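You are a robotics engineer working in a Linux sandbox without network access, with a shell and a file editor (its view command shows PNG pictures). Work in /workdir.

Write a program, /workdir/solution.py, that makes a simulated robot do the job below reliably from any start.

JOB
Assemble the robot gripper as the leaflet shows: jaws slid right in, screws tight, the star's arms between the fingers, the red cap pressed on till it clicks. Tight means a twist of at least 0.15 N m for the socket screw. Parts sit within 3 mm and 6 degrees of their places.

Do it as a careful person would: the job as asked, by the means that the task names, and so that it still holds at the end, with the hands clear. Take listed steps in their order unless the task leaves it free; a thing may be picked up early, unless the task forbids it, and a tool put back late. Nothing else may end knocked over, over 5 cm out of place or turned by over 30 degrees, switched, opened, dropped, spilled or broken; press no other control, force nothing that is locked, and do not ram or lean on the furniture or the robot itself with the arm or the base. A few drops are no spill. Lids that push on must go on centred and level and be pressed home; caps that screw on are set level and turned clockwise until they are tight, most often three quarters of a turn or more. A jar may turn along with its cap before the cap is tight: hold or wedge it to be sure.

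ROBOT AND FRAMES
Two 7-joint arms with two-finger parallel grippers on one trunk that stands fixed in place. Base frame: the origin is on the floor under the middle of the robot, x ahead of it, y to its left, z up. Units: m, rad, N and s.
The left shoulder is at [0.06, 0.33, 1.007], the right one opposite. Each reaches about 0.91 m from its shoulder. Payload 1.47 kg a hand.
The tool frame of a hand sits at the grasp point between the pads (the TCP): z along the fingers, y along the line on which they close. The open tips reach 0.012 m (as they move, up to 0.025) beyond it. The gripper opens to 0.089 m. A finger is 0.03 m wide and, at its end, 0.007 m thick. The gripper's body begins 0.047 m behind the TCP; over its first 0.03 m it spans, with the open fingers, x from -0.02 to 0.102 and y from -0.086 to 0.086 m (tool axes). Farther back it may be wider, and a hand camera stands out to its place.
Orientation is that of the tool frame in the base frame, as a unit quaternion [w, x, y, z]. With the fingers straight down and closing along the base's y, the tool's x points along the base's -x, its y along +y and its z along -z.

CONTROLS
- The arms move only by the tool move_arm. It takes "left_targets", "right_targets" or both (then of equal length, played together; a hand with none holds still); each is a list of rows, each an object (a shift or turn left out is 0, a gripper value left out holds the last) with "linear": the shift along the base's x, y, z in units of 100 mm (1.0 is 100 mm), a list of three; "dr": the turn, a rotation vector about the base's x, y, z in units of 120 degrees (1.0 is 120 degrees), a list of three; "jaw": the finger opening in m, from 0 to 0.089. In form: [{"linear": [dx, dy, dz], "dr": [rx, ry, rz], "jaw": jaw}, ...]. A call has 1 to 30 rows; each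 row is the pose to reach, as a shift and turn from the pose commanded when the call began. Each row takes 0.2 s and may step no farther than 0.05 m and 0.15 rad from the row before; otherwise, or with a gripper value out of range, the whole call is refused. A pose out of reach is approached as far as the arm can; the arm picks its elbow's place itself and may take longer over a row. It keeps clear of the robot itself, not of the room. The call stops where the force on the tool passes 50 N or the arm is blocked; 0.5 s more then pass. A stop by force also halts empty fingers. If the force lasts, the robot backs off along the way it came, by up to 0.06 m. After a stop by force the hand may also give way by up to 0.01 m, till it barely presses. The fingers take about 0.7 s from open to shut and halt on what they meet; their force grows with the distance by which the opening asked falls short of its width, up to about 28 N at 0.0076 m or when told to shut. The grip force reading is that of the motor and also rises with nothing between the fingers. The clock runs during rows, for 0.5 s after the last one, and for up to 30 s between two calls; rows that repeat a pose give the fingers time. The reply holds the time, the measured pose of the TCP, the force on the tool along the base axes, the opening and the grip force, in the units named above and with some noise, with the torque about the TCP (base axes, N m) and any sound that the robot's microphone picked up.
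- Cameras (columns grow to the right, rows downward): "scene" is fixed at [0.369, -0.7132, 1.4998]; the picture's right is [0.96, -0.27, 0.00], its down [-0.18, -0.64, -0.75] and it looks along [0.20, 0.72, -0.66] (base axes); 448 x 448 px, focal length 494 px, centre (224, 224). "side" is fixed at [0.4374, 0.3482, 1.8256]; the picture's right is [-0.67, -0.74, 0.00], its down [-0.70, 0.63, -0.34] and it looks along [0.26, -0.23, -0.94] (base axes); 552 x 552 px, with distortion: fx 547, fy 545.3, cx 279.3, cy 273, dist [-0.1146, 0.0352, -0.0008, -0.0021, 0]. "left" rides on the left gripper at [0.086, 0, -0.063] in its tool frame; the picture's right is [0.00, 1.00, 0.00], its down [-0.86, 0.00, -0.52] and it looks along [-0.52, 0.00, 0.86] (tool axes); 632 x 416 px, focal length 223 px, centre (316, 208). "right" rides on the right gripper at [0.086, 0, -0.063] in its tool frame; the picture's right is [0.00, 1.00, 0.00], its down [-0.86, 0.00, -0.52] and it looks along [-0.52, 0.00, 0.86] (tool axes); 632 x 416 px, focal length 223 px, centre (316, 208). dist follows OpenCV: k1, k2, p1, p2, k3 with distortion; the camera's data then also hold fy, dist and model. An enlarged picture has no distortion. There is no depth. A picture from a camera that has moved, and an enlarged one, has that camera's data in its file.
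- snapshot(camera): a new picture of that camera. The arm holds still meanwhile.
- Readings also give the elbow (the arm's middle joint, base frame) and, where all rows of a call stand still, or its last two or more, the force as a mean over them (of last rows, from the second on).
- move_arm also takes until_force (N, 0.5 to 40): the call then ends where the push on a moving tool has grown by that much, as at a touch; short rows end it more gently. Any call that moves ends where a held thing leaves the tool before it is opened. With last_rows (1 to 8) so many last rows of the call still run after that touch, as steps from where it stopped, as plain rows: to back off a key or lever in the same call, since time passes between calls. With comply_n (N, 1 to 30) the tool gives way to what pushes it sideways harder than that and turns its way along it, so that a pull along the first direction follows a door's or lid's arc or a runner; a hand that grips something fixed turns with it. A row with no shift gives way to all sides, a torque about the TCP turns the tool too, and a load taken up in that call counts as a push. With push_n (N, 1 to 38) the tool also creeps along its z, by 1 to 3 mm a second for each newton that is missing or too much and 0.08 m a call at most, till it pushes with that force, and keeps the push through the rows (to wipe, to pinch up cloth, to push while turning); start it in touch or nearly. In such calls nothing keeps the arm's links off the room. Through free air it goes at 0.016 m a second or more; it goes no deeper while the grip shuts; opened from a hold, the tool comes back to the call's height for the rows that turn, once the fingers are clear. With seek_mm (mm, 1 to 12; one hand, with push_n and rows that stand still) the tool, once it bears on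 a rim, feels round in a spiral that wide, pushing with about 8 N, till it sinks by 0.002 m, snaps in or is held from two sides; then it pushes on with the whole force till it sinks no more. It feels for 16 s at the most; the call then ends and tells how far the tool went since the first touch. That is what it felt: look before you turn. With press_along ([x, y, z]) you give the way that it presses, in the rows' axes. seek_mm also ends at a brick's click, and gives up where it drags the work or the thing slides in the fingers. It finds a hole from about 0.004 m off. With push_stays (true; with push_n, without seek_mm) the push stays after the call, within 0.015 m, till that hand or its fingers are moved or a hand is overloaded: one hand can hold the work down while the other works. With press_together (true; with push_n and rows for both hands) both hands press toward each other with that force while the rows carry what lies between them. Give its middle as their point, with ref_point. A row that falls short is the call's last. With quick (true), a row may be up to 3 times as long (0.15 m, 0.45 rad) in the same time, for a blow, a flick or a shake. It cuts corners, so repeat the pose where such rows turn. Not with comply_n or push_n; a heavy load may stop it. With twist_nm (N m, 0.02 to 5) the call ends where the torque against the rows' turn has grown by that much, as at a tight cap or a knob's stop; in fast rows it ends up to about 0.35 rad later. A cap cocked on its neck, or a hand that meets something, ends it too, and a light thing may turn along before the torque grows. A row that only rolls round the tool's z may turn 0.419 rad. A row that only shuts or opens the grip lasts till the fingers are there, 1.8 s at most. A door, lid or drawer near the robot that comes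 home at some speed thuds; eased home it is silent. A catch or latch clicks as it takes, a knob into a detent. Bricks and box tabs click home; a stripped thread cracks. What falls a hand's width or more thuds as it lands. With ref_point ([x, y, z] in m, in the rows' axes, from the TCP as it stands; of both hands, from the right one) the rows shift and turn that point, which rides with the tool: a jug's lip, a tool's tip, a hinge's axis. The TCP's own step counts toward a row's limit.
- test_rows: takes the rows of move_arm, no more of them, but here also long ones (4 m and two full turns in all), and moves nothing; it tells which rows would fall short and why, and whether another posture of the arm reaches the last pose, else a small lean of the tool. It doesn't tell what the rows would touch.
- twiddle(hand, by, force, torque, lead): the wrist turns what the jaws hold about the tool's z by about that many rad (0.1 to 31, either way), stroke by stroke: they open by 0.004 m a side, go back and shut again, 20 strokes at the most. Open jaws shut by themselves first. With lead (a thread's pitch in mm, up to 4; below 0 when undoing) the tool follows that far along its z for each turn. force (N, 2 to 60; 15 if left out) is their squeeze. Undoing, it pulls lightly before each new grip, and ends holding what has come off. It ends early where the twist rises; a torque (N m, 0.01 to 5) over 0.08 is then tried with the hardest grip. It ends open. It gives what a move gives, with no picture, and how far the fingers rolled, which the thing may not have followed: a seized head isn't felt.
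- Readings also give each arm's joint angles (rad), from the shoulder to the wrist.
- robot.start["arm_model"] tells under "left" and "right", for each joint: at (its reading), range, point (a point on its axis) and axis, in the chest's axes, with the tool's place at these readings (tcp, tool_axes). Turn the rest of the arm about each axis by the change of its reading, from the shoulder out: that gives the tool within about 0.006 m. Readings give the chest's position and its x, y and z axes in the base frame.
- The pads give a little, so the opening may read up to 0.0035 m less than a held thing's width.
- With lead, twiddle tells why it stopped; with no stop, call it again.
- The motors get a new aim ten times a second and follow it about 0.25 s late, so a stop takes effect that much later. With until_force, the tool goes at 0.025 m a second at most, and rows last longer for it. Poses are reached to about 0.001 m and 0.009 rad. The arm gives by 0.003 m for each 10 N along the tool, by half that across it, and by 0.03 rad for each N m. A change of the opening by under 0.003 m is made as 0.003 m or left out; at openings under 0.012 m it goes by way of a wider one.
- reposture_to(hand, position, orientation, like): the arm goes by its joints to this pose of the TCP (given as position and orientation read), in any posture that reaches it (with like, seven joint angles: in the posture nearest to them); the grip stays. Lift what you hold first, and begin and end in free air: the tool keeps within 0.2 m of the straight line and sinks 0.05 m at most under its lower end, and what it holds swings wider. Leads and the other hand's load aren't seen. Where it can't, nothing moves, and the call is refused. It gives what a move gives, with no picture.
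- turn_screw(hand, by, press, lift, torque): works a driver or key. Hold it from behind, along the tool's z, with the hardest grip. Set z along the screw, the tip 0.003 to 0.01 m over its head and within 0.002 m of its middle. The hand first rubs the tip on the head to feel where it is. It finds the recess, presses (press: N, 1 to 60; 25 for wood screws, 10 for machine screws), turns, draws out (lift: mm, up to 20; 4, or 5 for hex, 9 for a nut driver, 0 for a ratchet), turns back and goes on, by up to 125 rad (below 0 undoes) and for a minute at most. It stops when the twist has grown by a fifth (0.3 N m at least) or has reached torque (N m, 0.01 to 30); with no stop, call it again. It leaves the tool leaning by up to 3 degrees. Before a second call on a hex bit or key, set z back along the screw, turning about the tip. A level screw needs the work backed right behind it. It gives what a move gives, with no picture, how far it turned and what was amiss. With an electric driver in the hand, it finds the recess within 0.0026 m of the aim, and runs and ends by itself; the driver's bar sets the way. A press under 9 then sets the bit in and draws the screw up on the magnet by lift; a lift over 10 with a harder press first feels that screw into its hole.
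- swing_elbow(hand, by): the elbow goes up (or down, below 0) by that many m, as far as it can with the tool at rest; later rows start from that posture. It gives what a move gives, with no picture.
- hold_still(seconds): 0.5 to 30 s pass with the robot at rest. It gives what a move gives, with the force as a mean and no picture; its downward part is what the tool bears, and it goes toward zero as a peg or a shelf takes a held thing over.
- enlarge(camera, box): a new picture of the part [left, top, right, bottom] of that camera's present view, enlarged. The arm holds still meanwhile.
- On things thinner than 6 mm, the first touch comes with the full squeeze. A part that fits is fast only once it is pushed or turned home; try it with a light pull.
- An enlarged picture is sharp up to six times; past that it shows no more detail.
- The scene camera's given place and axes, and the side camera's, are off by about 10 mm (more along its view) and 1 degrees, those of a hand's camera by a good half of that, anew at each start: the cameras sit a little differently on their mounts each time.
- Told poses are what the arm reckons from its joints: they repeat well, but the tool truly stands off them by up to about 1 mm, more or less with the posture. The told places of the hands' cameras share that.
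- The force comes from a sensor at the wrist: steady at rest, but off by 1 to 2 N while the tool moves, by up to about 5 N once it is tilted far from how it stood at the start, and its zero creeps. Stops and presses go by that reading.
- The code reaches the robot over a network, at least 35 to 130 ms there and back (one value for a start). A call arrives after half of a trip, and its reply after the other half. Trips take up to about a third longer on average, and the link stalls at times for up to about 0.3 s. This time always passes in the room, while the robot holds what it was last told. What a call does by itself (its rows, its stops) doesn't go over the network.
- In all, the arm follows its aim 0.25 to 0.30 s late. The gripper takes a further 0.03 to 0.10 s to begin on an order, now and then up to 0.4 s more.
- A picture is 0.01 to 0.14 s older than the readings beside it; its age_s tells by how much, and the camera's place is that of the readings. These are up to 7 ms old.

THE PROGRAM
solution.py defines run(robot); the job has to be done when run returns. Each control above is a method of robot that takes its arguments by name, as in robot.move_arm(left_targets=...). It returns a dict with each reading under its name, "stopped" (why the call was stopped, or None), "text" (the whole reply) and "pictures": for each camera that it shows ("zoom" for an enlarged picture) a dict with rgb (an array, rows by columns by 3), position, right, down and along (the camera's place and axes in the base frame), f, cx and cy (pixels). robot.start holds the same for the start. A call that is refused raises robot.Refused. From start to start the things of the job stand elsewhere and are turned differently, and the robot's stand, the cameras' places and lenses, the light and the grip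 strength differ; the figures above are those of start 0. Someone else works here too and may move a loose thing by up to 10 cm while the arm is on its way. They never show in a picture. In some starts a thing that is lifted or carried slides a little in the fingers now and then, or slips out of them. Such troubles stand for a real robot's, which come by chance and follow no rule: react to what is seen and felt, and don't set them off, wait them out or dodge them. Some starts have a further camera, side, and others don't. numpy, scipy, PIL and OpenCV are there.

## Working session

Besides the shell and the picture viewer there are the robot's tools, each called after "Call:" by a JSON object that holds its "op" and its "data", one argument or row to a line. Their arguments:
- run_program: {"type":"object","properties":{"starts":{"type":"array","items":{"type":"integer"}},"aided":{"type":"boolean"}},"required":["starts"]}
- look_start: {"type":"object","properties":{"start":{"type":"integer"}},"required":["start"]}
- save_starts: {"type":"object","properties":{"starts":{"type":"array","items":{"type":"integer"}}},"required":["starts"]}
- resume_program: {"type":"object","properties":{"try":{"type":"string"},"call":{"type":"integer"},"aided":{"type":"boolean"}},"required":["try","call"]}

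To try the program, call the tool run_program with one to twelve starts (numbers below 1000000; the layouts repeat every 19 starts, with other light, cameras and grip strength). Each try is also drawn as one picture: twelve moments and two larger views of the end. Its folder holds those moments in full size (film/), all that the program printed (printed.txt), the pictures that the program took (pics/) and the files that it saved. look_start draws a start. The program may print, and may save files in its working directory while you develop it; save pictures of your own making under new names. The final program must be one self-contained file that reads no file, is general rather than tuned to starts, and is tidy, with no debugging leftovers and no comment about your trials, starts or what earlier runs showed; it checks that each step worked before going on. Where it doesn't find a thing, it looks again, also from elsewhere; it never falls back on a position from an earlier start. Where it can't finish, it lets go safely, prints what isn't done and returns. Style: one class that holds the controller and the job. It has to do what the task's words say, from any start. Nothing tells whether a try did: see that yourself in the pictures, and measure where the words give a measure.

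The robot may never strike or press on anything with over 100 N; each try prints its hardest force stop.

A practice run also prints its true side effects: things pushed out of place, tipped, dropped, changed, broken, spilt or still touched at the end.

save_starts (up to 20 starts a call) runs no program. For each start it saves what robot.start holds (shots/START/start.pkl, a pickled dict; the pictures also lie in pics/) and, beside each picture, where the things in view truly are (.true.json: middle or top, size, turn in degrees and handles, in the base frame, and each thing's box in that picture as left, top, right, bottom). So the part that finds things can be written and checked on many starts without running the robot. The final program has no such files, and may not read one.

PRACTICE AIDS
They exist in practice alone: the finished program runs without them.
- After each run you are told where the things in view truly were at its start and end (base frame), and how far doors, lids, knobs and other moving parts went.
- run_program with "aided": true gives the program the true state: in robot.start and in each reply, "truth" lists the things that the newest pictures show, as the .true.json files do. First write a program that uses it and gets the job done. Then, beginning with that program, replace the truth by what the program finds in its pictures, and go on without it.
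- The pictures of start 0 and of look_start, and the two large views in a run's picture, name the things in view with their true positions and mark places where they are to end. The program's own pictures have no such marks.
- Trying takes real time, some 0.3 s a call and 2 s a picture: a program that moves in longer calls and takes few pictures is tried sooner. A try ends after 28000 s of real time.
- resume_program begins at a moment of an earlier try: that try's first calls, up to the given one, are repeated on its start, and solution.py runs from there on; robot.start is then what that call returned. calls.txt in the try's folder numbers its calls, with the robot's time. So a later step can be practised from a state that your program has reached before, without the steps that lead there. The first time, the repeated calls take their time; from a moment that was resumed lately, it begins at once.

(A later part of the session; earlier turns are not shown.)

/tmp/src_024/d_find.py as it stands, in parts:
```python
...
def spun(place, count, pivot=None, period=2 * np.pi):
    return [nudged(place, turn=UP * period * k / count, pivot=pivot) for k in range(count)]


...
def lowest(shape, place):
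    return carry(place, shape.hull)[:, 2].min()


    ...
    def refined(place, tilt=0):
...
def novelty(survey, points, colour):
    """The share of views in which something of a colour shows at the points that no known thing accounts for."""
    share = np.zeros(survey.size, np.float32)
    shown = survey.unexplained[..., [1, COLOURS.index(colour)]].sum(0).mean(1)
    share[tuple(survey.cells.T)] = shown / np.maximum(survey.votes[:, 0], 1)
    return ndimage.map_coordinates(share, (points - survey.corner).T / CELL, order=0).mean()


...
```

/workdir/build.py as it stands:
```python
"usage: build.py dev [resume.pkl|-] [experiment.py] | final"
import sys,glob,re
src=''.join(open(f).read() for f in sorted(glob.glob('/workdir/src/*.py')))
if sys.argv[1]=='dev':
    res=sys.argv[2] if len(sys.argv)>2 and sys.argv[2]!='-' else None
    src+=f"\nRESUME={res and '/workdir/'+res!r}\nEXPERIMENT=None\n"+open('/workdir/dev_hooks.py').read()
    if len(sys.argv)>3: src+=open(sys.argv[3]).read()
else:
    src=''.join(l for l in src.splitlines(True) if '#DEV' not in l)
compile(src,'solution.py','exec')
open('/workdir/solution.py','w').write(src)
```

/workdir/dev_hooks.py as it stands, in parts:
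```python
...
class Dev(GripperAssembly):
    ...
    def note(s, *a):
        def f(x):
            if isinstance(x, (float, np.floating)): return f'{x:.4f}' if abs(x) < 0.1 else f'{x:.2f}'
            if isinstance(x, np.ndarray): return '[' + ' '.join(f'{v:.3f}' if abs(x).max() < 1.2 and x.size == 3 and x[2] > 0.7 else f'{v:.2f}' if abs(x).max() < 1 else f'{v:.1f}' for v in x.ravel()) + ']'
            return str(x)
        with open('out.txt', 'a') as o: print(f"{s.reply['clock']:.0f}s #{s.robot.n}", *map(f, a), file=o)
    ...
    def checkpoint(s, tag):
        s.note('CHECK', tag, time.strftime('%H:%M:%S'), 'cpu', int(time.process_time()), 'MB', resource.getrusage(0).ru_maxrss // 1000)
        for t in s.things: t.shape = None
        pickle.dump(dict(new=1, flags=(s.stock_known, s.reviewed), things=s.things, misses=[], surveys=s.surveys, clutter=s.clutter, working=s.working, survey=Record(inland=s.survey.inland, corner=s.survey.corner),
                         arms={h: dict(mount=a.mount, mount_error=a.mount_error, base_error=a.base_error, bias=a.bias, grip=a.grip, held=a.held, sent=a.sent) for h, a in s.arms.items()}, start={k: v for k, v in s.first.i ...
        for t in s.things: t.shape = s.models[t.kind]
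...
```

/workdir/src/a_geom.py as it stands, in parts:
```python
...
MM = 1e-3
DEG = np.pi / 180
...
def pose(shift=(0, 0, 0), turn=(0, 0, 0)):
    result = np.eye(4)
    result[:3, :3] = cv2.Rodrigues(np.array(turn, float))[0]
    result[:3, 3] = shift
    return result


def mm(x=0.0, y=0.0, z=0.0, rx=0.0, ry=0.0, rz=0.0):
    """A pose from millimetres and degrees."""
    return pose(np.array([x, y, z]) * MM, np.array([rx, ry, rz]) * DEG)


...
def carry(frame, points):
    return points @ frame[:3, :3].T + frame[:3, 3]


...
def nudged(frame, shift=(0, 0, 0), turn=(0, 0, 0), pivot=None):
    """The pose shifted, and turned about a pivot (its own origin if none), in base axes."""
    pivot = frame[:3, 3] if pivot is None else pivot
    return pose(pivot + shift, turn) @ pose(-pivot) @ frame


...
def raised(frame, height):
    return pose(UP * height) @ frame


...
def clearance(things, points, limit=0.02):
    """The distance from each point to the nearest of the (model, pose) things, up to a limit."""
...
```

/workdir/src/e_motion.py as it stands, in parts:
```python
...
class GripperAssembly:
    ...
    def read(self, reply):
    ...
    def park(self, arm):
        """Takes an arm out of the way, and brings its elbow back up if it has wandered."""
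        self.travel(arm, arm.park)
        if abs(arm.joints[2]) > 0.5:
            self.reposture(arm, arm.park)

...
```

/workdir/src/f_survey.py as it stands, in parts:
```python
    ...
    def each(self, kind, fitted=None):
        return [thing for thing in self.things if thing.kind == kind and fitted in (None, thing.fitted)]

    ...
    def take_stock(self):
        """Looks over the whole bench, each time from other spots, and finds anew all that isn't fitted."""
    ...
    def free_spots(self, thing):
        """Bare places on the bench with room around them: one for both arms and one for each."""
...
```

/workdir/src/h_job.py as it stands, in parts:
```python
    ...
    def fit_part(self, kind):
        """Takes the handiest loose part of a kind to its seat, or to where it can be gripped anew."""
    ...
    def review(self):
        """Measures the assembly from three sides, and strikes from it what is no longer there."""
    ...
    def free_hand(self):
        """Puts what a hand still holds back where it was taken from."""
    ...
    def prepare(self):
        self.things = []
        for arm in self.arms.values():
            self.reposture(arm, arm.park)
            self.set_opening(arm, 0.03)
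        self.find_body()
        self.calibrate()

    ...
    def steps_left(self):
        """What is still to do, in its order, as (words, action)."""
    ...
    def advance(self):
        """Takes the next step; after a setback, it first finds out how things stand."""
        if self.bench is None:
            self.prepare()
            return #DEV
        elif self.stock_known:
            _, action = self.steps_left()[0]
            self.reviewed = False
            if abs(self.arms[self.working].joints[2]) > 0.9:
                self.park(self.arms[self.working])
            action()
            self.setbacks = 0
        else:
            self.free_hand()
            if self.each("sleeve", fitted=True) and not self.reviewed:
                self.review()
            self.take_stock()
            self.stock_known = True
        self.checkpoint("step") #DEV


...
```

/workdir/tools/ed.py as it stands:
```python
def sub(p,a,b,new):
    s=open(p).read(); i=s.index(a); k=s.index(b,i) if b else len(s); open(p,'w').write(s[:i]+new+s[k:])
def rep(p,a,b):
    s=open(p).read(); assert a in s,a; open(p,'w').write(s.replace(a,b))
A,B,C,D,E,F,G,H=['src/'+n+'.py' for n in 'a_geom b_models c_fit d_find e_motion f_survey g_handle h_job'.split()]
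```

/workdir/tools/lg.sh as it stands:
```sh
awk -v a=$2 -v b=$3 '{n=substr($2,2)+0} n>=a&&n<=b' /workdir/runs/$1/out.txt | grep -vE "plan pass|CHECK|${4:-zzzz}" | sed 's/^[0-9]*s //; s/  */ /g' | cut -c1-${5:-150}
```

```bash
cd /workdir && cat src/d_find.py
```

```text
# ---------------------------------------------------------------- searching pictures for models

def edge_maps(view):
    """For eight directions, how clearly (0 to 255) each pixel lies on an edge that runs that way."""
    if view.edges is None:
        dx, dy = (np.float32(image) / 1000 for image in (view.dx, view.dy))
        xx, yy, xy = (dx * dx).sum(2), (dy * dy).sum(2), (dx * dy).sum(2)
        floor = 0.12 + 0.4 * cv2.dilate(np.sqrt(xx + yy), np.ones((5, 5)))
        view.edges = np.zeros((8, *xx.shape), np.uint8)
        for k in range(8):
            c, s = float(np.cos(k * np.pi / 8)), float(np.sin(k * np.pi / 8))
            askew = abs(c * c * xx + s * s * yy + 2 * c * s * xy)
            clean = np.maximum(np.sqrt(abs(xx + yy - askew)) - 1.2 * np.sqrt(askew), 0) ** 2
            view.edges[k] = 255 * clean / (clean + floor ** 2)
    return view.edges


def sketch(shape, eye):
    """A few of the edge points and tangents that show from about this direction (model's frame)."""
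    direction = tuple(np.round(5 * (eye - shape.middle) / norm(eye - shape.middle)))
    if direction not in shape.sketches:
        eye = shape.middle + 0.07 * np.array(direction)
        points, tangents = edges_from(shape, eye)
        kept = np.flatnonzero(abs(tangents @ direction) < 0.85 * norm(direction))
        kept = kept[~hidden_by(shape, points[kept], eye, -0.25 * MM)]
        kept = kept[np.linspace(0, len(kept) - 1, min(len(kept), 90)).astype(int)]
        shape.sketches[direction] = points[kept], tangents[kept]
    return shape.sketches[direction]


def scan(views, shape, place, shifts):
    """How well the model's edges match the views at each shift of its pose."""
    matched, counted = np.zeros(len(shifts)), np.zeros(len(shifts))
    for view in views:
        seen_as = inv(view.camera) @ place
        points, tangents = sketch(shape, inv(seen_as)[:3, 3])
        local = carry(seen_as, points)
        along = pixels(view, carry(seen_as, points + tangents * MM)) - pixels(view, local)
        bins = np.round(heading(along.T) * 8 / np.pi).astype(int) % 8
        spots = pixels(view, local + (shifts @ view.camera[:3, :3])[:, None])
        shown = in_picture(view, spots)
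        spots = (spots * shown[..., None] + 0.5).astype(int)
        matched += (edge_maps(view)[bins, spots[..., 1], spots[..., 0]] * shown).mean(1)
        counted += shown.mean(1)
    return matched / 255 / np.maximum(counted + 0.2, 1.2)


def best_match(views, shape, places, shifts):
    """The best of all shifts of all poses, as (score, pose)."""
    scores = np.array([scan(views, shape, place, shifts) for place in places])
    which, shift = np.unravel_index(scores.argmax(), scores.shape)
    return scores.max(), pose(shifts[shift]) @ places[which]


def square(half, step):
    steps = np.arange(-half, half + step / 2, step)
    return grid(steps, steps, [0.0])


def shrunk(view, factor):
    """The view with fewer pixels, for searching in coarser steps."""
    size = np.round(view.size * min(factor, 1)).astype(int)
    return view_of(cv2.resize(view.rgb, tuple(size), interpolation=cv2.INTER_AREA), view.camera,
                   view.f * size[0] / view.size[0], (view.centre + 0.5) * size / view.size - 0.5)


def spun(place, count, pivot=None, period=2 * np.pi):
    return [nudged(place, turn=UP * period * k / count, pivot=pivot) for k in range(count)]


def spot_body(view, shape):
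    """Searches one view from above for the gripper's body at any height. Gives its pose and the match."""
    eye, ahead = view.camera[:3, 3], view.camera[:3, 2]
    coarse = shrunk(view, 0.4)
    guesses = [best_match([coarse], shape, [pose(eye - ahead * depth / ahead[2] - UP * shape.high[2])],
                          square(0.8 * depth, 1.7 * depth / coarse.f)) for depth in np.geomspace(0.22, 0.46, 12)]
    fits = []
    for _, place in sorted(guesses, key=lambda guess: -guess[0])[:3]:
        place = best_match([coarse], shape, spun(place, 72), square(6 * MM, 2 * MM))[1]
        fits += [fit_place([view], shape, each, (10, 10, 20, 0, 0, 5), (3, 1.5, 0.7)) for each in spun(place, 3)]
    return best_of(fits)


def fit_mount(tip_views, body_views, fingertip, body, place):
    """Finds how a camera sits on its hand, from pictures of the fingertips and of the body from all round.
    Gives the mount's error, the body's pose as this hand sees it, and the worst match."""
    def tips(mount):
        return [(view, fingertip, (), lambda n, view=view, tip=tip: (view.told @ mount(n), view.tool @ tip))
                for view in tip_views for tip in fingertip_poses(view.opening)]

    shifts = grid(range(-14, 15, 2), range(-14, 15, 2), range(-24, 25, 2)) * MM
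    scores = sum(scan([shrunk(view, 90 / view.f)], fingertip, view.tool @ tip, shifts @ view.told[:3, :3].T)
                 for view in tip_views for tip in fingertip_poses(view.opening))
    first = pose(-shifts[scores.argmax()])
    for view in body_views:
        view.camera = view.told @ first
    place = best_match([shrunk(view, 100 / view.f) for view in body_views], body, [place], shifts * 1.3)[1]

    def mount(numbers):
        return first @ pose(numbers[:3], numbers[3:6])

    def moved(numbers):
        return nudged(place, numbers[6:9], UP * numbers[9])

    terms = tips(mount) + [(view, body, (), lambda n, view=view: (view.told @ mount(n), moved(n)))
                           for view in body_views]
    numbers, matches = fit(terms, np.repeat((10 * MM, 1.5 * DEG, 10 * MM, 2 * DEG), (3, 3, 3, 1)),
                           (2.5, 1.5, 0.8, 0.4, 0.2))
    return mount(numbers), moved(numbers), (matches[:, 0] / (matches[:, 1] + 5))


def lowest(shape, place):
    return carry(place, shape.hull)[:, 2].min()


def fit_loose(views, shape, guess, others):
    """The pose and match of a loose thing in close views: upright near a guess, or else resting or leaning any way."""
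    coarse, fine = ([shrunk(view, focal_length / view.f) for view in views] for focal_length in (260, 700))

    def refined(place, tilt=0):
        middle, tilts = carry(place, shape.middle), sorted({-tilt, 0, tilt})
        turns = [nudged(place, turn=turn * DEG, pivot=middle) for turn in grid(tilts, tilts, (-8, 0, 8))]
        starts = [best_match(coarse, shape, turns, square(7.5 * MM, 1.5 * MM) + UP * height * MM)[1]
                  for height in (0, -3.5, 3.5)]
        spread = (2, 2, 3, tilt / 2, tilt / 2, 4)
        first = best_of(fit_place(views, shape, start, spread, (1.5, 0.7, 0.3), others, pose(middle))
                        for start in (*starts, place))
        start = best_match(fine, shape, first[:1], square(1.5 * MM, 0.3 * MM))[1]
        return best_of([first, fit_place(views, shape, start, spread, (0.4, 0.3), others, pose(middle))])

    fits = [refined(guess)]
    if guess[2, 2] > 0.99 and fits[0][1] > (0.6 if shape.folds == 1 else 0.42):
        return fits[0]
    foot = pose((*carry(guess, shape.middle)[:2], lowest(shape, guess)))
    rough = [shrunk(view, 160 / view.f) for view in views]
    rests = [best_match(rough, shape, [foot @ place], square(14 * MM, 2 * MM))
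             for rest in shape.rests for place in spun(rest.place, rest.yaws, np.zeros(3), rest.period)]
    for _, place in sorted(rests, key=lambda each: -each[0]):
        if len(fits) < 7 and all(norm(turn_between(place, other)) > 0.4 for other, _ in fits):
            fits.append(refined(place))
    fits.sort(key=lambda each: -each[1])
    leaning = [refined(place, 14) for place, _ in fits[:3] if fits[0][1] < 0.56]
    return best_of(fits[:1] + [each for each in leaning if each[1] > fits[0][1] + 0.1])


COLOURS = ("seen", "stuff", "bright", "black", "blue", "yellow", "red")
CELL = 3 * MM
SURE = 0.6


def colour_maps(view):
    """For each of COLOURS, the pixels that have it. The green mat is the reference for light and cast."""
    if view.colours is None:
        rgb = cv2.GaussianBlur(view.rgb.astype(np.float32), (0, 0), 0.6) + 6
        green = (rgb[..., 1] > 1.08 * rgb[..., 0]) & (rgb[..., 1] > 1.05 * rgb[..., 2])
        mat = np.median(rgb[green], axis=0) if green.mean() > 0.05 else rgb.mean() * np.array([0.95, 1.1, 0.92])
        logs = np.log(rgb / mat)
        red, blue, light = logs[..., 0] - logs[..., 1], logs[..., 2] - logs[..., 1], logs[..., 1]
        grey = np.hypot(red - 0.16, blue - 0.19) < 0.15
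        stuff = (np.hypot(red, blue) > 0.11) | (light > 0.42) | (light < -1.0)
        view.colours = np.stack([np.ones_like(grey), stuff, grey & (light > -0.1),
                                 (grey & (light < 0.2)) | (light < -0.9), blue - red > 0.35,
                                 (red - blue > 0.2) | (light > 0.6), red > 0.55], -1)
        view.colours[silhouette(view, view.screens, 4)] = False
    return view.colours


def silhouette(view, things, margin):
    """The pixels that the (model, pose) things cover, with a margin in pixels."""
    mask = np.zeros(view.size[::-1], np.uint8)
    for shape, place in things:
        for piece in shape.solids:
            local = carry(inv(view.camera) @ place @ piece.at, piece.hull)
            local[:, 2] = np.maximum(local[:, 2], 0.01)
            cv2.fillConvexPoly(mask, cv2.convexHull(np.round(pixels(view, local)).astype(np.int32)), 1)
    return cv2.dilate(mask, np.ones((2 * margin + 1,) * 2)) > 0


def count_cells(survey, maps, layer):
    """For each cell of a layer, how many views see it and how many of them see something there."""
    total = np.zeros((*survey.size[:2], 2), np.uint8)
    for view, each in zip(survey.views, maps):
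        plane = inv(view.camera)[:3] @ pose(survey.corner + UP * layer * CELL)
        lens = np.array([[view.f, 0, view.centre[0]], [0, view.f, view.centre[1]], [0, 0, 1]])
        total += cv2.warpPerspective(each, lens @ (plane[:, [1, 0, 3]] * (CELL, CELL, 1)), total.shape[1::-1],
                                     flags=cv2.INTER_NEAREST | cv2.WARP_INVERSE_MAP)
    return cv2.split(total)


def biggest(mask):
    """The mask's biggest patch, without its thin outgrowths."""
    patches = ndimage.label(ndimage.binary_opening(mask, np.ones((5, 5))))[0]
    return patches == np.bincount(patches.ravel(), minlength=2)[1:].argmax() + 1


def leaflet_stand(survey, covered):
    """The leaflet, if it shows, as a wedge that leans back from the near edge of the biggest covered patch."""
    patch = biggest(covered)
    y = np.flatnonzero(patch.any(0))
    if len(y) * CELL < 0.2:
        return []
    x = patch.argmax(0)[y]
    slope = np.median(np.median((x - x[:, None]) / (y - y[:, None] + 1e-9), 1))
    offset = np.median(x - slope * y)
    y = y[abs(x - offset - slope * y) < 3][[0, -1]]
    half = np.ptp(y) * np.hypot(slope, 1) * CELL / MM / 2 + 8
    wedge = solid([(-2, 0), (260, 0), (260, 275), (150, 275)], (-half, half), at=SIDE_ON)
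    foot = survey.corner + np.array([offset + slope * y.mean(), y.mean(), 0]) * CELL
    return [(model([wedge], spacing=30), pose(foot, -UP * np.arctan(slope)))]


def survey_of(views, corner, extent, known):
    """What the views tell of a box on the bench: where the mat is bare, and the cells that things may fill."""
    survey = Record(views=views, corner=corner, size=np.round(np.array(extent) / CELL).astype(int))
    maps = [colour_maps(view)[..., :2].astype(np.uint8) for view in views]
    seen, stuff = count_cells(survey, maps, 0)
    survey.bare = seen - stuff >= np.maximum(0.5 * seen, 1)
    rim = cv2.convexHull(np.argwhere(biggest(survey.bare)))[:, 0]
    on_bench = cv2.erode(cv2.fillConvexPoly(np.zeros_like(seen), rim[:, ::-1], 1), None) > 0
    survey.inland = np.minimum(ndimage.distance_transform_edt(on_bench), 3 * ndimage.distance_transform_edt(survey.bare))
    floor = corner + grid(range(seen.shape[0]), range(seen.shape[1]), [0]) * CELL
    free = clearance(known, floor).reshape(seen.shape) > 5 * MM
    survey.stands = leaflet_stand(survey, on_bench & free & (seen - stuff <= 0.2 * seen) & (seen > 0))
    mat = Record(solids=[Record(at=np.eye(4), hull=np.c_[rim, np.zeros(len(rim))] * CELL)])
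    for view, each in zip(views, maps):
        each[~ndimage.binary_erosion(silhouette(view, [(mat, pose(corner))], 0), iterations=3, border_value=1)] = 0
        each[silhouette(view, [thing for thing in known + survey.stands if thing[0].radius > 0.15], 1)] = 0
    cells = []
    for layer in range(survey.size[2]):
        seen, stuff = count_cells(survey, maps, layer)
        filled = np.argwhere(on_bench & (stuff >= np.maximum(0.6 * seen, 2)))
        cells.append(np.c_[filled, np.full(len(filled), layer)])
    survey.cells = np.concatenate(cells)
    survey.spots, flags = [], []
    for view, each in zip(views, maps):
        spots = pixels(view, carry(inv(view.camera), corner + survey.cells * CELL))
        shown = in_picture(view, spots, 0)[:, None]
        survey.spots.append(tuple((spots[:, ::-1] * shown + 0.5).astype(np.int16).T))
        flags.append(view.colours[survey.spots[-1]] & shown & (each[survey.spots[-1]][:, :1] > 0))
    survey.unexplained = np.array(flags)
    survey.votes = survey.unexplained.sum(0, dtype=np.uint8)
    survey.ledges = np.zeros(len(survey.cells), bool)
    for shape, place in known:
        explain(survey, shape, place)
    return survey


def explain(survey, shape, place):
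    """Strikes from the survey what a known thing accounts for."""
    for view, spots, unexplained in zip(survey.views, survey.spots, survey.unexplained):
        covered = silhouette(view, [(shape, place)], 2)[spots]
        unexplained[covered, 1] = unexplained[covered, COLOURS.index(shape.colour or "stuff")] = False
    points = survey.corner + survey.cells * CELL
    gap = clearance([(shape, place)], points, 3 * MM)
    survey.unexplained[:, gap < 1 * MM] = False
    skin = np.flatnonzero(abs(gap) < 1.6 * MM)
    survey.ledges[skin] |= clearance([(shape, place)], points[skin] + UP * CELL) > gap[skin] + 1.5 * MM


def views_of(survey, point):
    """The nearest views that have a point in their picture."""
    views = []
    for view in sorted(survey.views, key=lambda view: norm(view.camera[:3, 3] - point)):
        spot = pixels(view, (point - view.camera[:3, 3]) @ view.camera[:3, :3])
        if len(views) < 5 and in_picture(view, spot) and view.colours[int(spot[1]), int(spot[0]), 0]:
            views.append(view)
    return views


def guesses(survey, shape, rest, known):
    """Poses of a model in one way of resting where its colour and its edges show, the best first."""
    colour = COLOURS.index(shape.colour)
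    filled = np.zeros(survey.size, bool)
    filled[tuple(survey.cells.T)] = ((survey.votes[:, colour] >= 0.45 * survey.votes[:, 0])
                                     & survey.unexplained[..., colour].any(0))
    floor = np.argwhere(ndimage.maximum_filter(filled.any(-1), 17)[..., None])
    holes = [carry(place @ hole.at, UP * height) + square(CELL, CELL) - survey.corner
             for other, place in known for piece in other.solids for hole in piece.holes
             for height in np.arange(*hole.bounds[:, 2], CELL)]
    stands = np.concatenate([floor, survey.cells[survey.ledges], *np.round(np.array(holes) / CELL).astype(int)])
    stands = stands[stands[:, 2] + carry(rest.place, rest.marks)[:, 2].max() / CELL < survey.size[2] - 1]
    stands = stands[clearance(known, survey.corner + stands * CELL) > -2 * MM]
    strides = np.array(filled.strides)
    found = []
    for place in spun(rest.place, rest.yaws, np.zeros(3), rest.period):
        marks = np.round(carry(place, rest.marks) / CELL).astype(int)
        feet = stands[filled.take(stands @ strides + (marks @ strides)[:, None], mode="clip").mean(0) >= 0.5]
        tiles = feet // 20 @ (1, 100, 10000)
        for tile in np.unique(tiles):
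            spots = survey.corner + feet[tiles == tile] * CELL
            start = pose(spots.mean(0)) @ place
            found.append(best_match(views_of(survey, carry(start, shape.middle)), shape, [start],
                                    spots - spots.mean(0)))
    return sorted(found, key=lambda guess: -guess[0])


def novelty(survey, points, colour):
    """The share of views in which something of a colour shows at the points that no known thing accounts for."""
    share = np.zeros(survey.size, np.float32)
    shown = survey.unexplained[..., [1, COLOURS.index(colour)]].sum(0).mean(1)
    share[tuple(survey.cells.T)] = shown / np.maximum(survey.votes[:, 0], 1)
    return ndimage.map_coordinates(share, (points - survey.corner).T / CELL, order=0).mean()


def find_things(survey, shape, count, known):
    """The (match, pose) of so many things of a model and of a few runners-up, apart from the known (model, pose)."""
    def apart(first, second):
        return norm(carry(first - second, shape.middle)) > 0.6 * shape.radius

    fits, chosen = [], []
    for number, rest in enumerate(shape.rests if count else ()):
        tried = []
        for score, place in guesses(survey, shape, rest, known):
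            near = [other for other in tried if not apart(other, place)]
            if score < 0.15 or len(tried) > 3 + 3 * count:
                break
            if len(near) < 2 and all(norm(turn_between(other, place)) > 0.7 for other in near):
                tried.append(place)
                place, score = fit_place(views_of(survey, carry(place, shape.middle)), shape, place,
                                         (3, 3, 1, 0, 0, 8), (2, 1), known)
                score += 0.25 * novelty(survey, carry(place, rest.marks), shape.colour) - 0.05 * (number > 0)
                fits.append((score, place))
        chosen = []
        for score, place in sorted(fits, key=lambda each: -each[0]):
            others = known + [(shape, other) for _, other in chosen]
            if score > 0.36 and all(apart(other, place) for _, other in chosen) and (
                    clearance(others, carry(place, shape.skin)) < -2 * MM).mean() < 0.1:
                chosen.append((score, place))
        if len(chosen) >= count and chosen[count - 1][0] > SURE:
            break
    return chosen[:count + 4]


def strangers(survey):
    """Blocks around whatever else stands on the bench."""
    filled = np.zeros(survey.size, bool)
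    solid_cells = (survey.unexplained[..., 1].sum(0) >= 2) & (survey.votes[:, 1] >= 0.85 * survey.votes[:, 0])
    filled[tuple(survey.cells[solid_cells].T)] = True
    patches, count = ndimage.label(ndimage.binary_opening(filled[..., 1:4].all(-1), np.ones((3, 3))))
    blocks = []
    for patch in (patches == label + 1 for label in range(count)):
        height = (np.quantile(filled[patch].sum(1), 0.7) + 2) * CELL
        rim = cv2.convexHull(np.argwhere(ndimage.binary_dilation(patch)))[:, 0] * CELL
        blocks.append((model([solid(rim / MM, (0, height / MM))], spacing=8), pose(survey.corner)))
    return blocks
```

View /workdir/runs/027_start14/film.png

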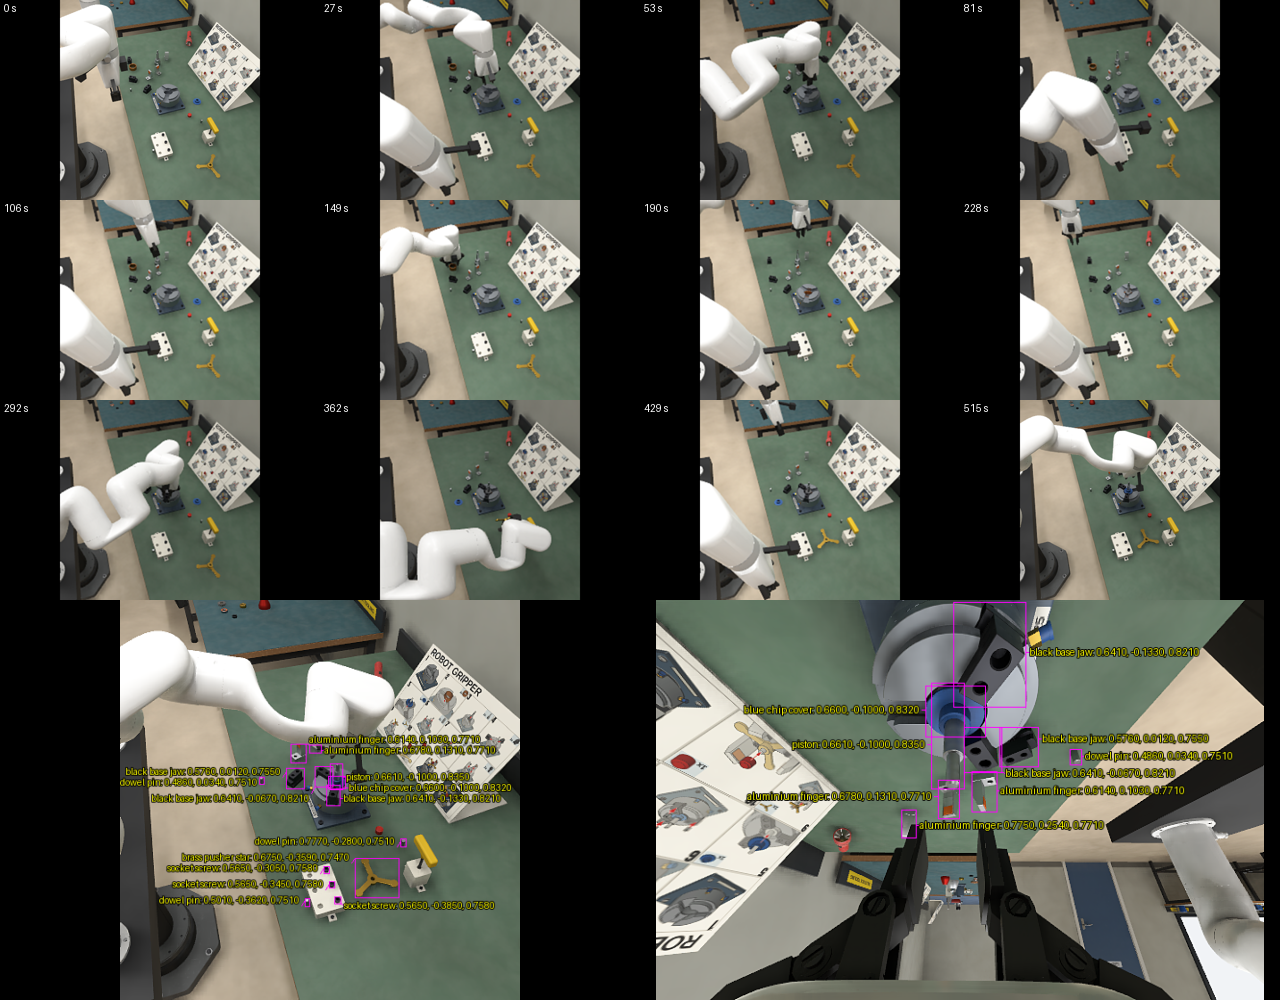

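```bash
cd /workdir && cat > /tmp/e.py <<'EOF'
exec(open('tools/ed.py').read())
rep(D,"""                score += 0.25 * novelty(survey, carry(place, rest.marks), shape.colour) - 0.05 * (number > 0)
                fits.append((score, place))
""","""                score += 0.25 * novelty(survey, carry(place, rest.marks), shape.colour) - 0.05 * (number > 0)
                gap = min(clearance(known, carry(place, shape.skin)).min(), lowest(shape, place) - survey.corner[2])
                fits.append((score - 0.3 * (gap > 5 * MM), place))
""")
rep(D,"""    fits = [refined(guess)]
    if guess[2, 2] > 0.99 and fits[0][1] > (0.6 if shape.folds == 1 else 0.42):
        return fits[0]
""","""    fits = [refined(guess)]
    if guess[2, 2] > 0.99 and fits[0][1] > (0.6 if shape.folds == 1 else 0.42):
        if shape.folds == 0 and not shape.flips:
            fits.append(refined(guess @ nudged(np.eye(4), turn=(np.pi, 0, 0), pivot=shape.middle)))
        return fits[-1] if fits[-1][1] > fits[0][1] + 0.08 else fits[0]
""")
EOF
python3 /tmp/e.py; ls runs/027_start14/state_*; cat > e1.py <<'EOF'
def EXPERIMENT(j):
    def goals(thing, seats):
        shape = thing.shape
        tipped = [mm(ry=angle) @ pose(-shape.middle) for angle in {'cover': (-120, 120), 'cap': (-90, 90) if thing.place[2, 2] > 0.5 else (180,)}[thing.kind]]
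        return [(None, raised(pose(spot) @ place, {'cover': 0.02, 'cap': 0.001}[thing.kind] - lowest(shape, place))) for spot in j.free_spots(thing) for each in tipped for place in spun(each, 12, np.zeros(3))]
    j.goals = goals
    global MOST_LEAN
    MOST_LEAN = 80 * DEG
    for kind in ('cover', 'cap', 'cap'):
        try: j.fit_part(kind)
        except RuntimeError as e: j.note('ERR', e); j.free_hand()
        MOST_LEAN = 62 * DEG
    del j.goals
    j.take_stock(); j.checkpoint('a')
    for kind in ('cover', 'star', 'cap'):
        if j.each(kind)[0].place[2, 2] < 0 or kind == 'cap':
            try: j.fit_part(kind)
            except RuntimeError as e: j.note('ERR', e); j.free_hand()
    j.take_stock(); j.checkpoint('b')
    for kind in ('cover', 'star', 'cap'): j.fit_part(kind)
EOF
grep -n "enlarge\|hold" runs/027_start14/calls.txt | sed -n '1,3p'; sed -n '188,194p' runs/027_start14/calls.txt
```

```text
runs/027_start14/state_190.pkl
runs/027_start14/state_216.pkl
6:6 12.6 s enlarge
8:8 19.1 s enlarge
10:10 23.2 s enlarge
188 409.3 s enlarge
189 411.8 s move_arm
190 411.9 s enlarge
191 423.8 s move_arm
192 423.8 s enlarge
193 426.6 s move_arm
194 426.6 s enlarge
```

```bash
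cd /workdir && python3 build.py dev runs/027_start14/state_190.pkl e1.py
```

```text
(no output)
```

Call:
{"op": "resume_program", "data": {
  "try": "027_start14",
  "call": 190
}}

```text
start 14: the program ran to its end; ended at 672 s after 152 calls; force stops 0; side effects: gripper cover is still touched; picture: runs/028_start14/film.png
truly, at the start (base frame, m): bronze guide sleeve middle [0.541, 0.222, 0.752], turned 73.0 degrees; piston middle [0.702, 0.216, 0.796], turned 27.0 degrees; blue chip cover middle [0.815, -0.148, 0.748], turned -43.0 degrees; black base jaw middle [0.576, 0.012, 0.755], turned 35.0 degrees; dowel pin middle [0.486, 0.034, 0.751], turned 140.0 degrees; aluminium finger middle [0.614, 0.103, 0.771], turned 19.0 degrees; black base jaw middle [0.519, 0.114, 0.755], turned 148.0 degrees; dowel pin middle [0.777, -0.28, 0.751], turned 135.0 degrees; aluminium finger middle [0.678, 0.131, 0.771], turned 115.0 degrees; black base jaw middle [0.535, 0.297, 0.755], turned -101.0 degrees; dowel pin middle [0.501, -0.362, 0.751], turned 131.0 degrees; aluminium finger middle [0.775, 0.254, 0.771], turned -102.0 degrees; brass pusher star middle [0.703, -0.495, 0.747], turned -105.0 degrees; socket screw middle [0.565, -0.305, 0.758], turned -90.0 degrees; socket screw middle [0.565, -0.345, 0.758], turned -90.0 degrees; socket screw middle [0.565, -0.385, 0.758], turned -90.0 degrees
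truly, at the end (base frame, m): bronze guide sleeve middle [0.661, -0.1, 0.792], turned 80.0 degrees; piston middle [0.661, -0.1, 0.835], turned 70.0 degrees; blue chip cover middle [0.661, -0.102, 0.906], turned -137.0 degrees; black base jaw middle [0.576, 0.012, 0.755], turned 35.0 degrees; dowel pin middle [0.486, 0.034, 0.751], turned 140.0 degrees; aluminium finger middle [0.614, 0.103, 0.771], turned 19.0 degrees; black base jaw middle [0.641, -0.134, 0.821], turned -121.0 degrees; dowel pin middle [0.777, -0.28, 0.751], turned 135.0 degrees; aluminium finger middle [0.678, 0.131, 0.771], turned 115.0 degrees; black base jaw middle [0.641, -0.067, 0.821], turned 121.0 degrees; dowel pin middle [0.501, -0.362, 0.751], turned 131.0 degrees; aluminium finger middle [0.775, 0.254, 0.771], turned -102.0 degrees; brass pusher star middle [0.626, -0.514, 0.747], turned 145.0 degrees; socket screw middle [0.565, -0.305, 0.758], turned -90.0 degrees; socket screw middle [0.565, -0.345, 0.758], turned -90.0 degrees; socket screw middle [0.565, -0.385, 0.758], turned -90.0 degrees
FAILED
```

```bash
cd /workdir; sh tools/lg.sh 028_start14 0 999 "way|found [^cs]|found sc|sunk|locate|bearings"
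```

```text
#191 ERR no cover is in sight and within reach
#191 ERR no cap is in sight and within reach
#191 ERR no cap is in sight and within reach
#217 found star 0.89 0.89 [0.666 -0.353 0.754] -1.00
#217 found cover 0.90 0.90 [0.508 -0.059 0.740] 1.00
#217 found cap 1.01 1.01 [0.738 -0.226 0.740] 1.00
#217 FIT star [0.666 -0.353 0.754] -1.00
#221 inspect star [-1.6 1.3 -1.4] 0.66 0.11
#221 plan right 5.15 0.0220 2.45 120.00 True
#224 before [0.08 0.17 0.13 0.04 0.00 -0.03] 0.52
#226 closed 0.0122 0.0118 [0.100 -0.200 0.800] [0.30 -0.17 0.08 -0.04 0.09 0.29]
#229 grip [2.9 -0.4 -0.5 0.2 -5.4 0.1] 0.36 0.45 0.0122
#233 FIT cap [0.738 -0.226 0.740] 1.00
#237 inspect cap [-1.0 1.3 -0.7] 0.86 0.0240
#237 plan right 1.27 0.0100 0.65 0.0000 False
#240 before [-0.57 -0.22 0.07 -0.00 0.00 -0.00] 0.77
#242 closed 0.0195 0.0200 [0.600 -0.100 0.800] [-0.11 -0.21 0.58 0.01 -0.11 0.13]
#245 grip [-0.05 -0.07 0.20 -0.16 0.08 0.00] 0.64 0.64 0.0195
#248 insert True [0.6 0.1 3.3 0.0 -0.1 0.1] [0.100 0.500 1.000] 
#249 press [0.3 0.2 4.9] [0.00 0.00 -0.20] 
#250 press [-0.5 0.1 8.0] [0.4 -0.1 -1.3] ['heard: snap']
#265 astray [-14.4 0.2 0.4 0.1 0.5 -0.0] [0.70 -0.10 0.70] [-3.1 -1.1 1.6 0.8 1.4 1.6 -0.8]
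#268 astray [-12.1 0.8 -0.9 -0.0 0.1 0.0] [0.900 0.200 0.800] [-2.2 -1.1 0.8 2.2 1.0 1.7 -1.5]
#282 found star 0.97 0.97 [0.621 -0.524 0.742] 1.00
#282 found cover 0.87 0.87 [0.508 -0.059 0.740] 1.00
#282 FIT cover [0.508 -0.059 0.740] 1.00
#287 inspect cover [-1.9 -0.4 1.0] 0.75 1.52
#287 plan right 3.17 0.0080 0.97 45.00 False
#290 before [-1.6 -0.1 -0.2 -0.0 -0.0 -0.0] 0.65
#292 closed 0.0237 0.0240 [0.8 0.0 1.7] [-0.69 0.52 0.10 0.13 0.11 -0.20]
#295 grip [0.1 -0.0 -0.2 0.1 1.2 -0.1] 0.63 0.63 0.0237
#297 astray [0.1 0.3 3.5 0.0 -0.2 0.2] [-0.6 -1.0 5.4] [-2.4 -0.8 2.2 1.5 1.4 1.5 1.1]
#299 insert True [0.8 0.2 73.1 0.3 -0.4 -0.1] [1.3 0.1 -9.0] 
#300 grip [-3.0 -0.2 2.5 0.3 2.4 -0.3] 0.53 0.68 0.0237
#301 astray [-0.4 -0.2 2.4 -0.0 0.2 -0.2] [0.300 -0.500 0.900] [-2.4 -0.8 2.2 1.5 1.4 1.5 1.1]
#303 grip [0.39 -0.18 -0.03 0.20 0.41 -0.24] 0.66 0.66 0.0230
#305 astray [0.4 0.4 3.8 0.5 -0.2 0.2] [0.5 0.3 4.8] [-2.4 -0.8 2.2 1.5 1.4 1.5 1.1]
#307 insert True [0.0 1.2 72.4 -0.1 -0.2 -0.1] [1.8 0.9 -8.8] 
#308 grip [-0.3 -0.0 0.2 0.0 -1.1 -0.1] 0.73 0.73 0.0230
#309 astray [0.1 -0.6 1.6 -0.4 0.4 -0.0] [0.80 -0.40 0.70] [-2.4 -0.8 2.2 1.5 1.4 1.5 1.1]
#311 grip [0.54 0.19 0.11 -0.03 0.07 0.08] 0.72 0.72 0.0230
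#313 astray [-0.1 -0.3 3.6 0.2 -0.1 -0.0] [-0.6 -0.6 5.8] [-2.4 -0.8 2.2 1.5 1.4 1.5 1.1]
#315 insert True [0.6 -1.1 72.8 0.0 -0.4 0.0] [2.0 -0.4 -10.2] 
#316 grip [0.2 0.3 -0.7 -0.2 -3.6 0.2] 0.60 0.73 0.0230
#317 astray [-0.6 -0.4 2.7 -0.4 -0.1 0.1] [0.60 -0.30 0.50] [-2.4 -0.8 2.2 1.5 1.4 1.5 1.1]
#319 grip [0.33 -0.42 -0.08 0.02 0.15 -0.17] 0.72 0.72 0.0230
#321 astray [-0.2 0.7 1.8 0.3 -0.2 -0.2] [1.0 0.5 3.6] [-2.3 -0.8 2.2 1.5 1.4 1.5 1.1]
#323 insert True [0.2 0.3 71.9 0.0 0.1 0.1] [0.2 -0.6 -4.6] 
#324 grip [-0.02 -0.07 0.00 0.06 -0.33 -0.07] 0.70 0.70 0.0230
#325 astray [0.7 -0.3 1.3 -0.5 0.2 0.2] [0.90 0.10 0.60] [-2.4 -0.8 2.2 1.5 1.4 1.5 1.1]
#327 grip [0.19 0.13 -0.19 0.08 0.50 -0.02] 0.71 0.71 0.0230
#329 astray [-0.1 0.3 2.0 0.6 -0.1 0.1] [0.6 0.9 3.7] [-2.4 -0.8 2.2 1.5 1.4 1.5 1.1]
#331 insert True [-0.6 -0.0 72.1 0.0 -0.1 -0.2] [0.5 -0.8 -4.4] 
#332 grip [-0.07 -0.10 0.05 0.06 -0.42 -0.08] 0.70 0.70 0.0230
#333 astray [-2.1 -0.3 0.9 -0.1 -0.0 -0.2] [0.80 -0.30 0.60] [-2.3 -0.8 2.2 1.5 1.4 1.5 1.1]
#335 grip [0.11 0.10 -0.09 0.07 0.14 -0.03] 0.71 0.71 0.0230
#337 astray [0.1 0.6 2.8 -0.1 0.1 -0.1] [0.9 0.8 3.5] [-2.3 -0.8 2.2 1.5 1.4 1.5 1.1]
#339 insert True [1.2 0.3 72.3 0.2 0.1 0.3] [0.7 -0.6 -6.1] 
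#340 grip [0.30 -0.23 -0.12 0.08 0.49 -0.14] 0.70 0.70 0.0230
#341 astray [1.3 -0.6 1.7 0.1 0.1 0.3] [0.90 -0.30 0.20] [-2.3 -0.8 2.2 1.5 1.4 1.5 1.1]
#342 Traceback (most recent call last):
 File "solution.py", line 2306, in run
 try: (EXPERIMENT or Dev.work)(j)
 ~~~~~~~~~~~~~~~~~~~~~~~~^^^
 File "solution.py", line 2327, in EXPERIMENT
 for kind in ('cover', 'star', 'cap'): j.fit_part(kind)
 ~~~~~~~~~~^^^^^^
 File "solution.py", line 2096, in fit_part
 self.put(plan.arm, plan.seat)
 ~~~~~~~~^^^^^^^^^^^^^^^^^^^^^
 File "solution.py", line 2066, in put
 self.insert(arm, seat)
 ~~~~~~~~~~~^^^^^^^^^^^
 File "solution.py", line 1851, in insert
 raise self.failure(arm, arm.tool, f"the {seat.kind} does not go in")
RuntimeError: the cover does not go in
```

```bash
cd /workdir && cat > /tmp/e.py <<'EOF'
exec(open('tools/ed.py').read())
sub(H,"        if self.bench is None:\n            self.prepare()","        self.checkpoint(\"step\")",'''        if self.bench is None:
            self.prepare()
        self.free_hand()
        if abs(self.arms[self.working].joints[2]) > 0.9:
            self.park(self.arms[self.working])
        if self.stock_known:
            _, action = self.steps_left()[0]
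            self.reviewed = False
            action()
            self.setbacks = 0
        else:
            if self.each("sleeve", fitted=True) and not self.reviewed:
                self.review()
            self.take_stock()
            self.stock_known = True
''')
EOF
python3 /tmp/e.py; python3 build.py dev
```

```text
(no output)
```

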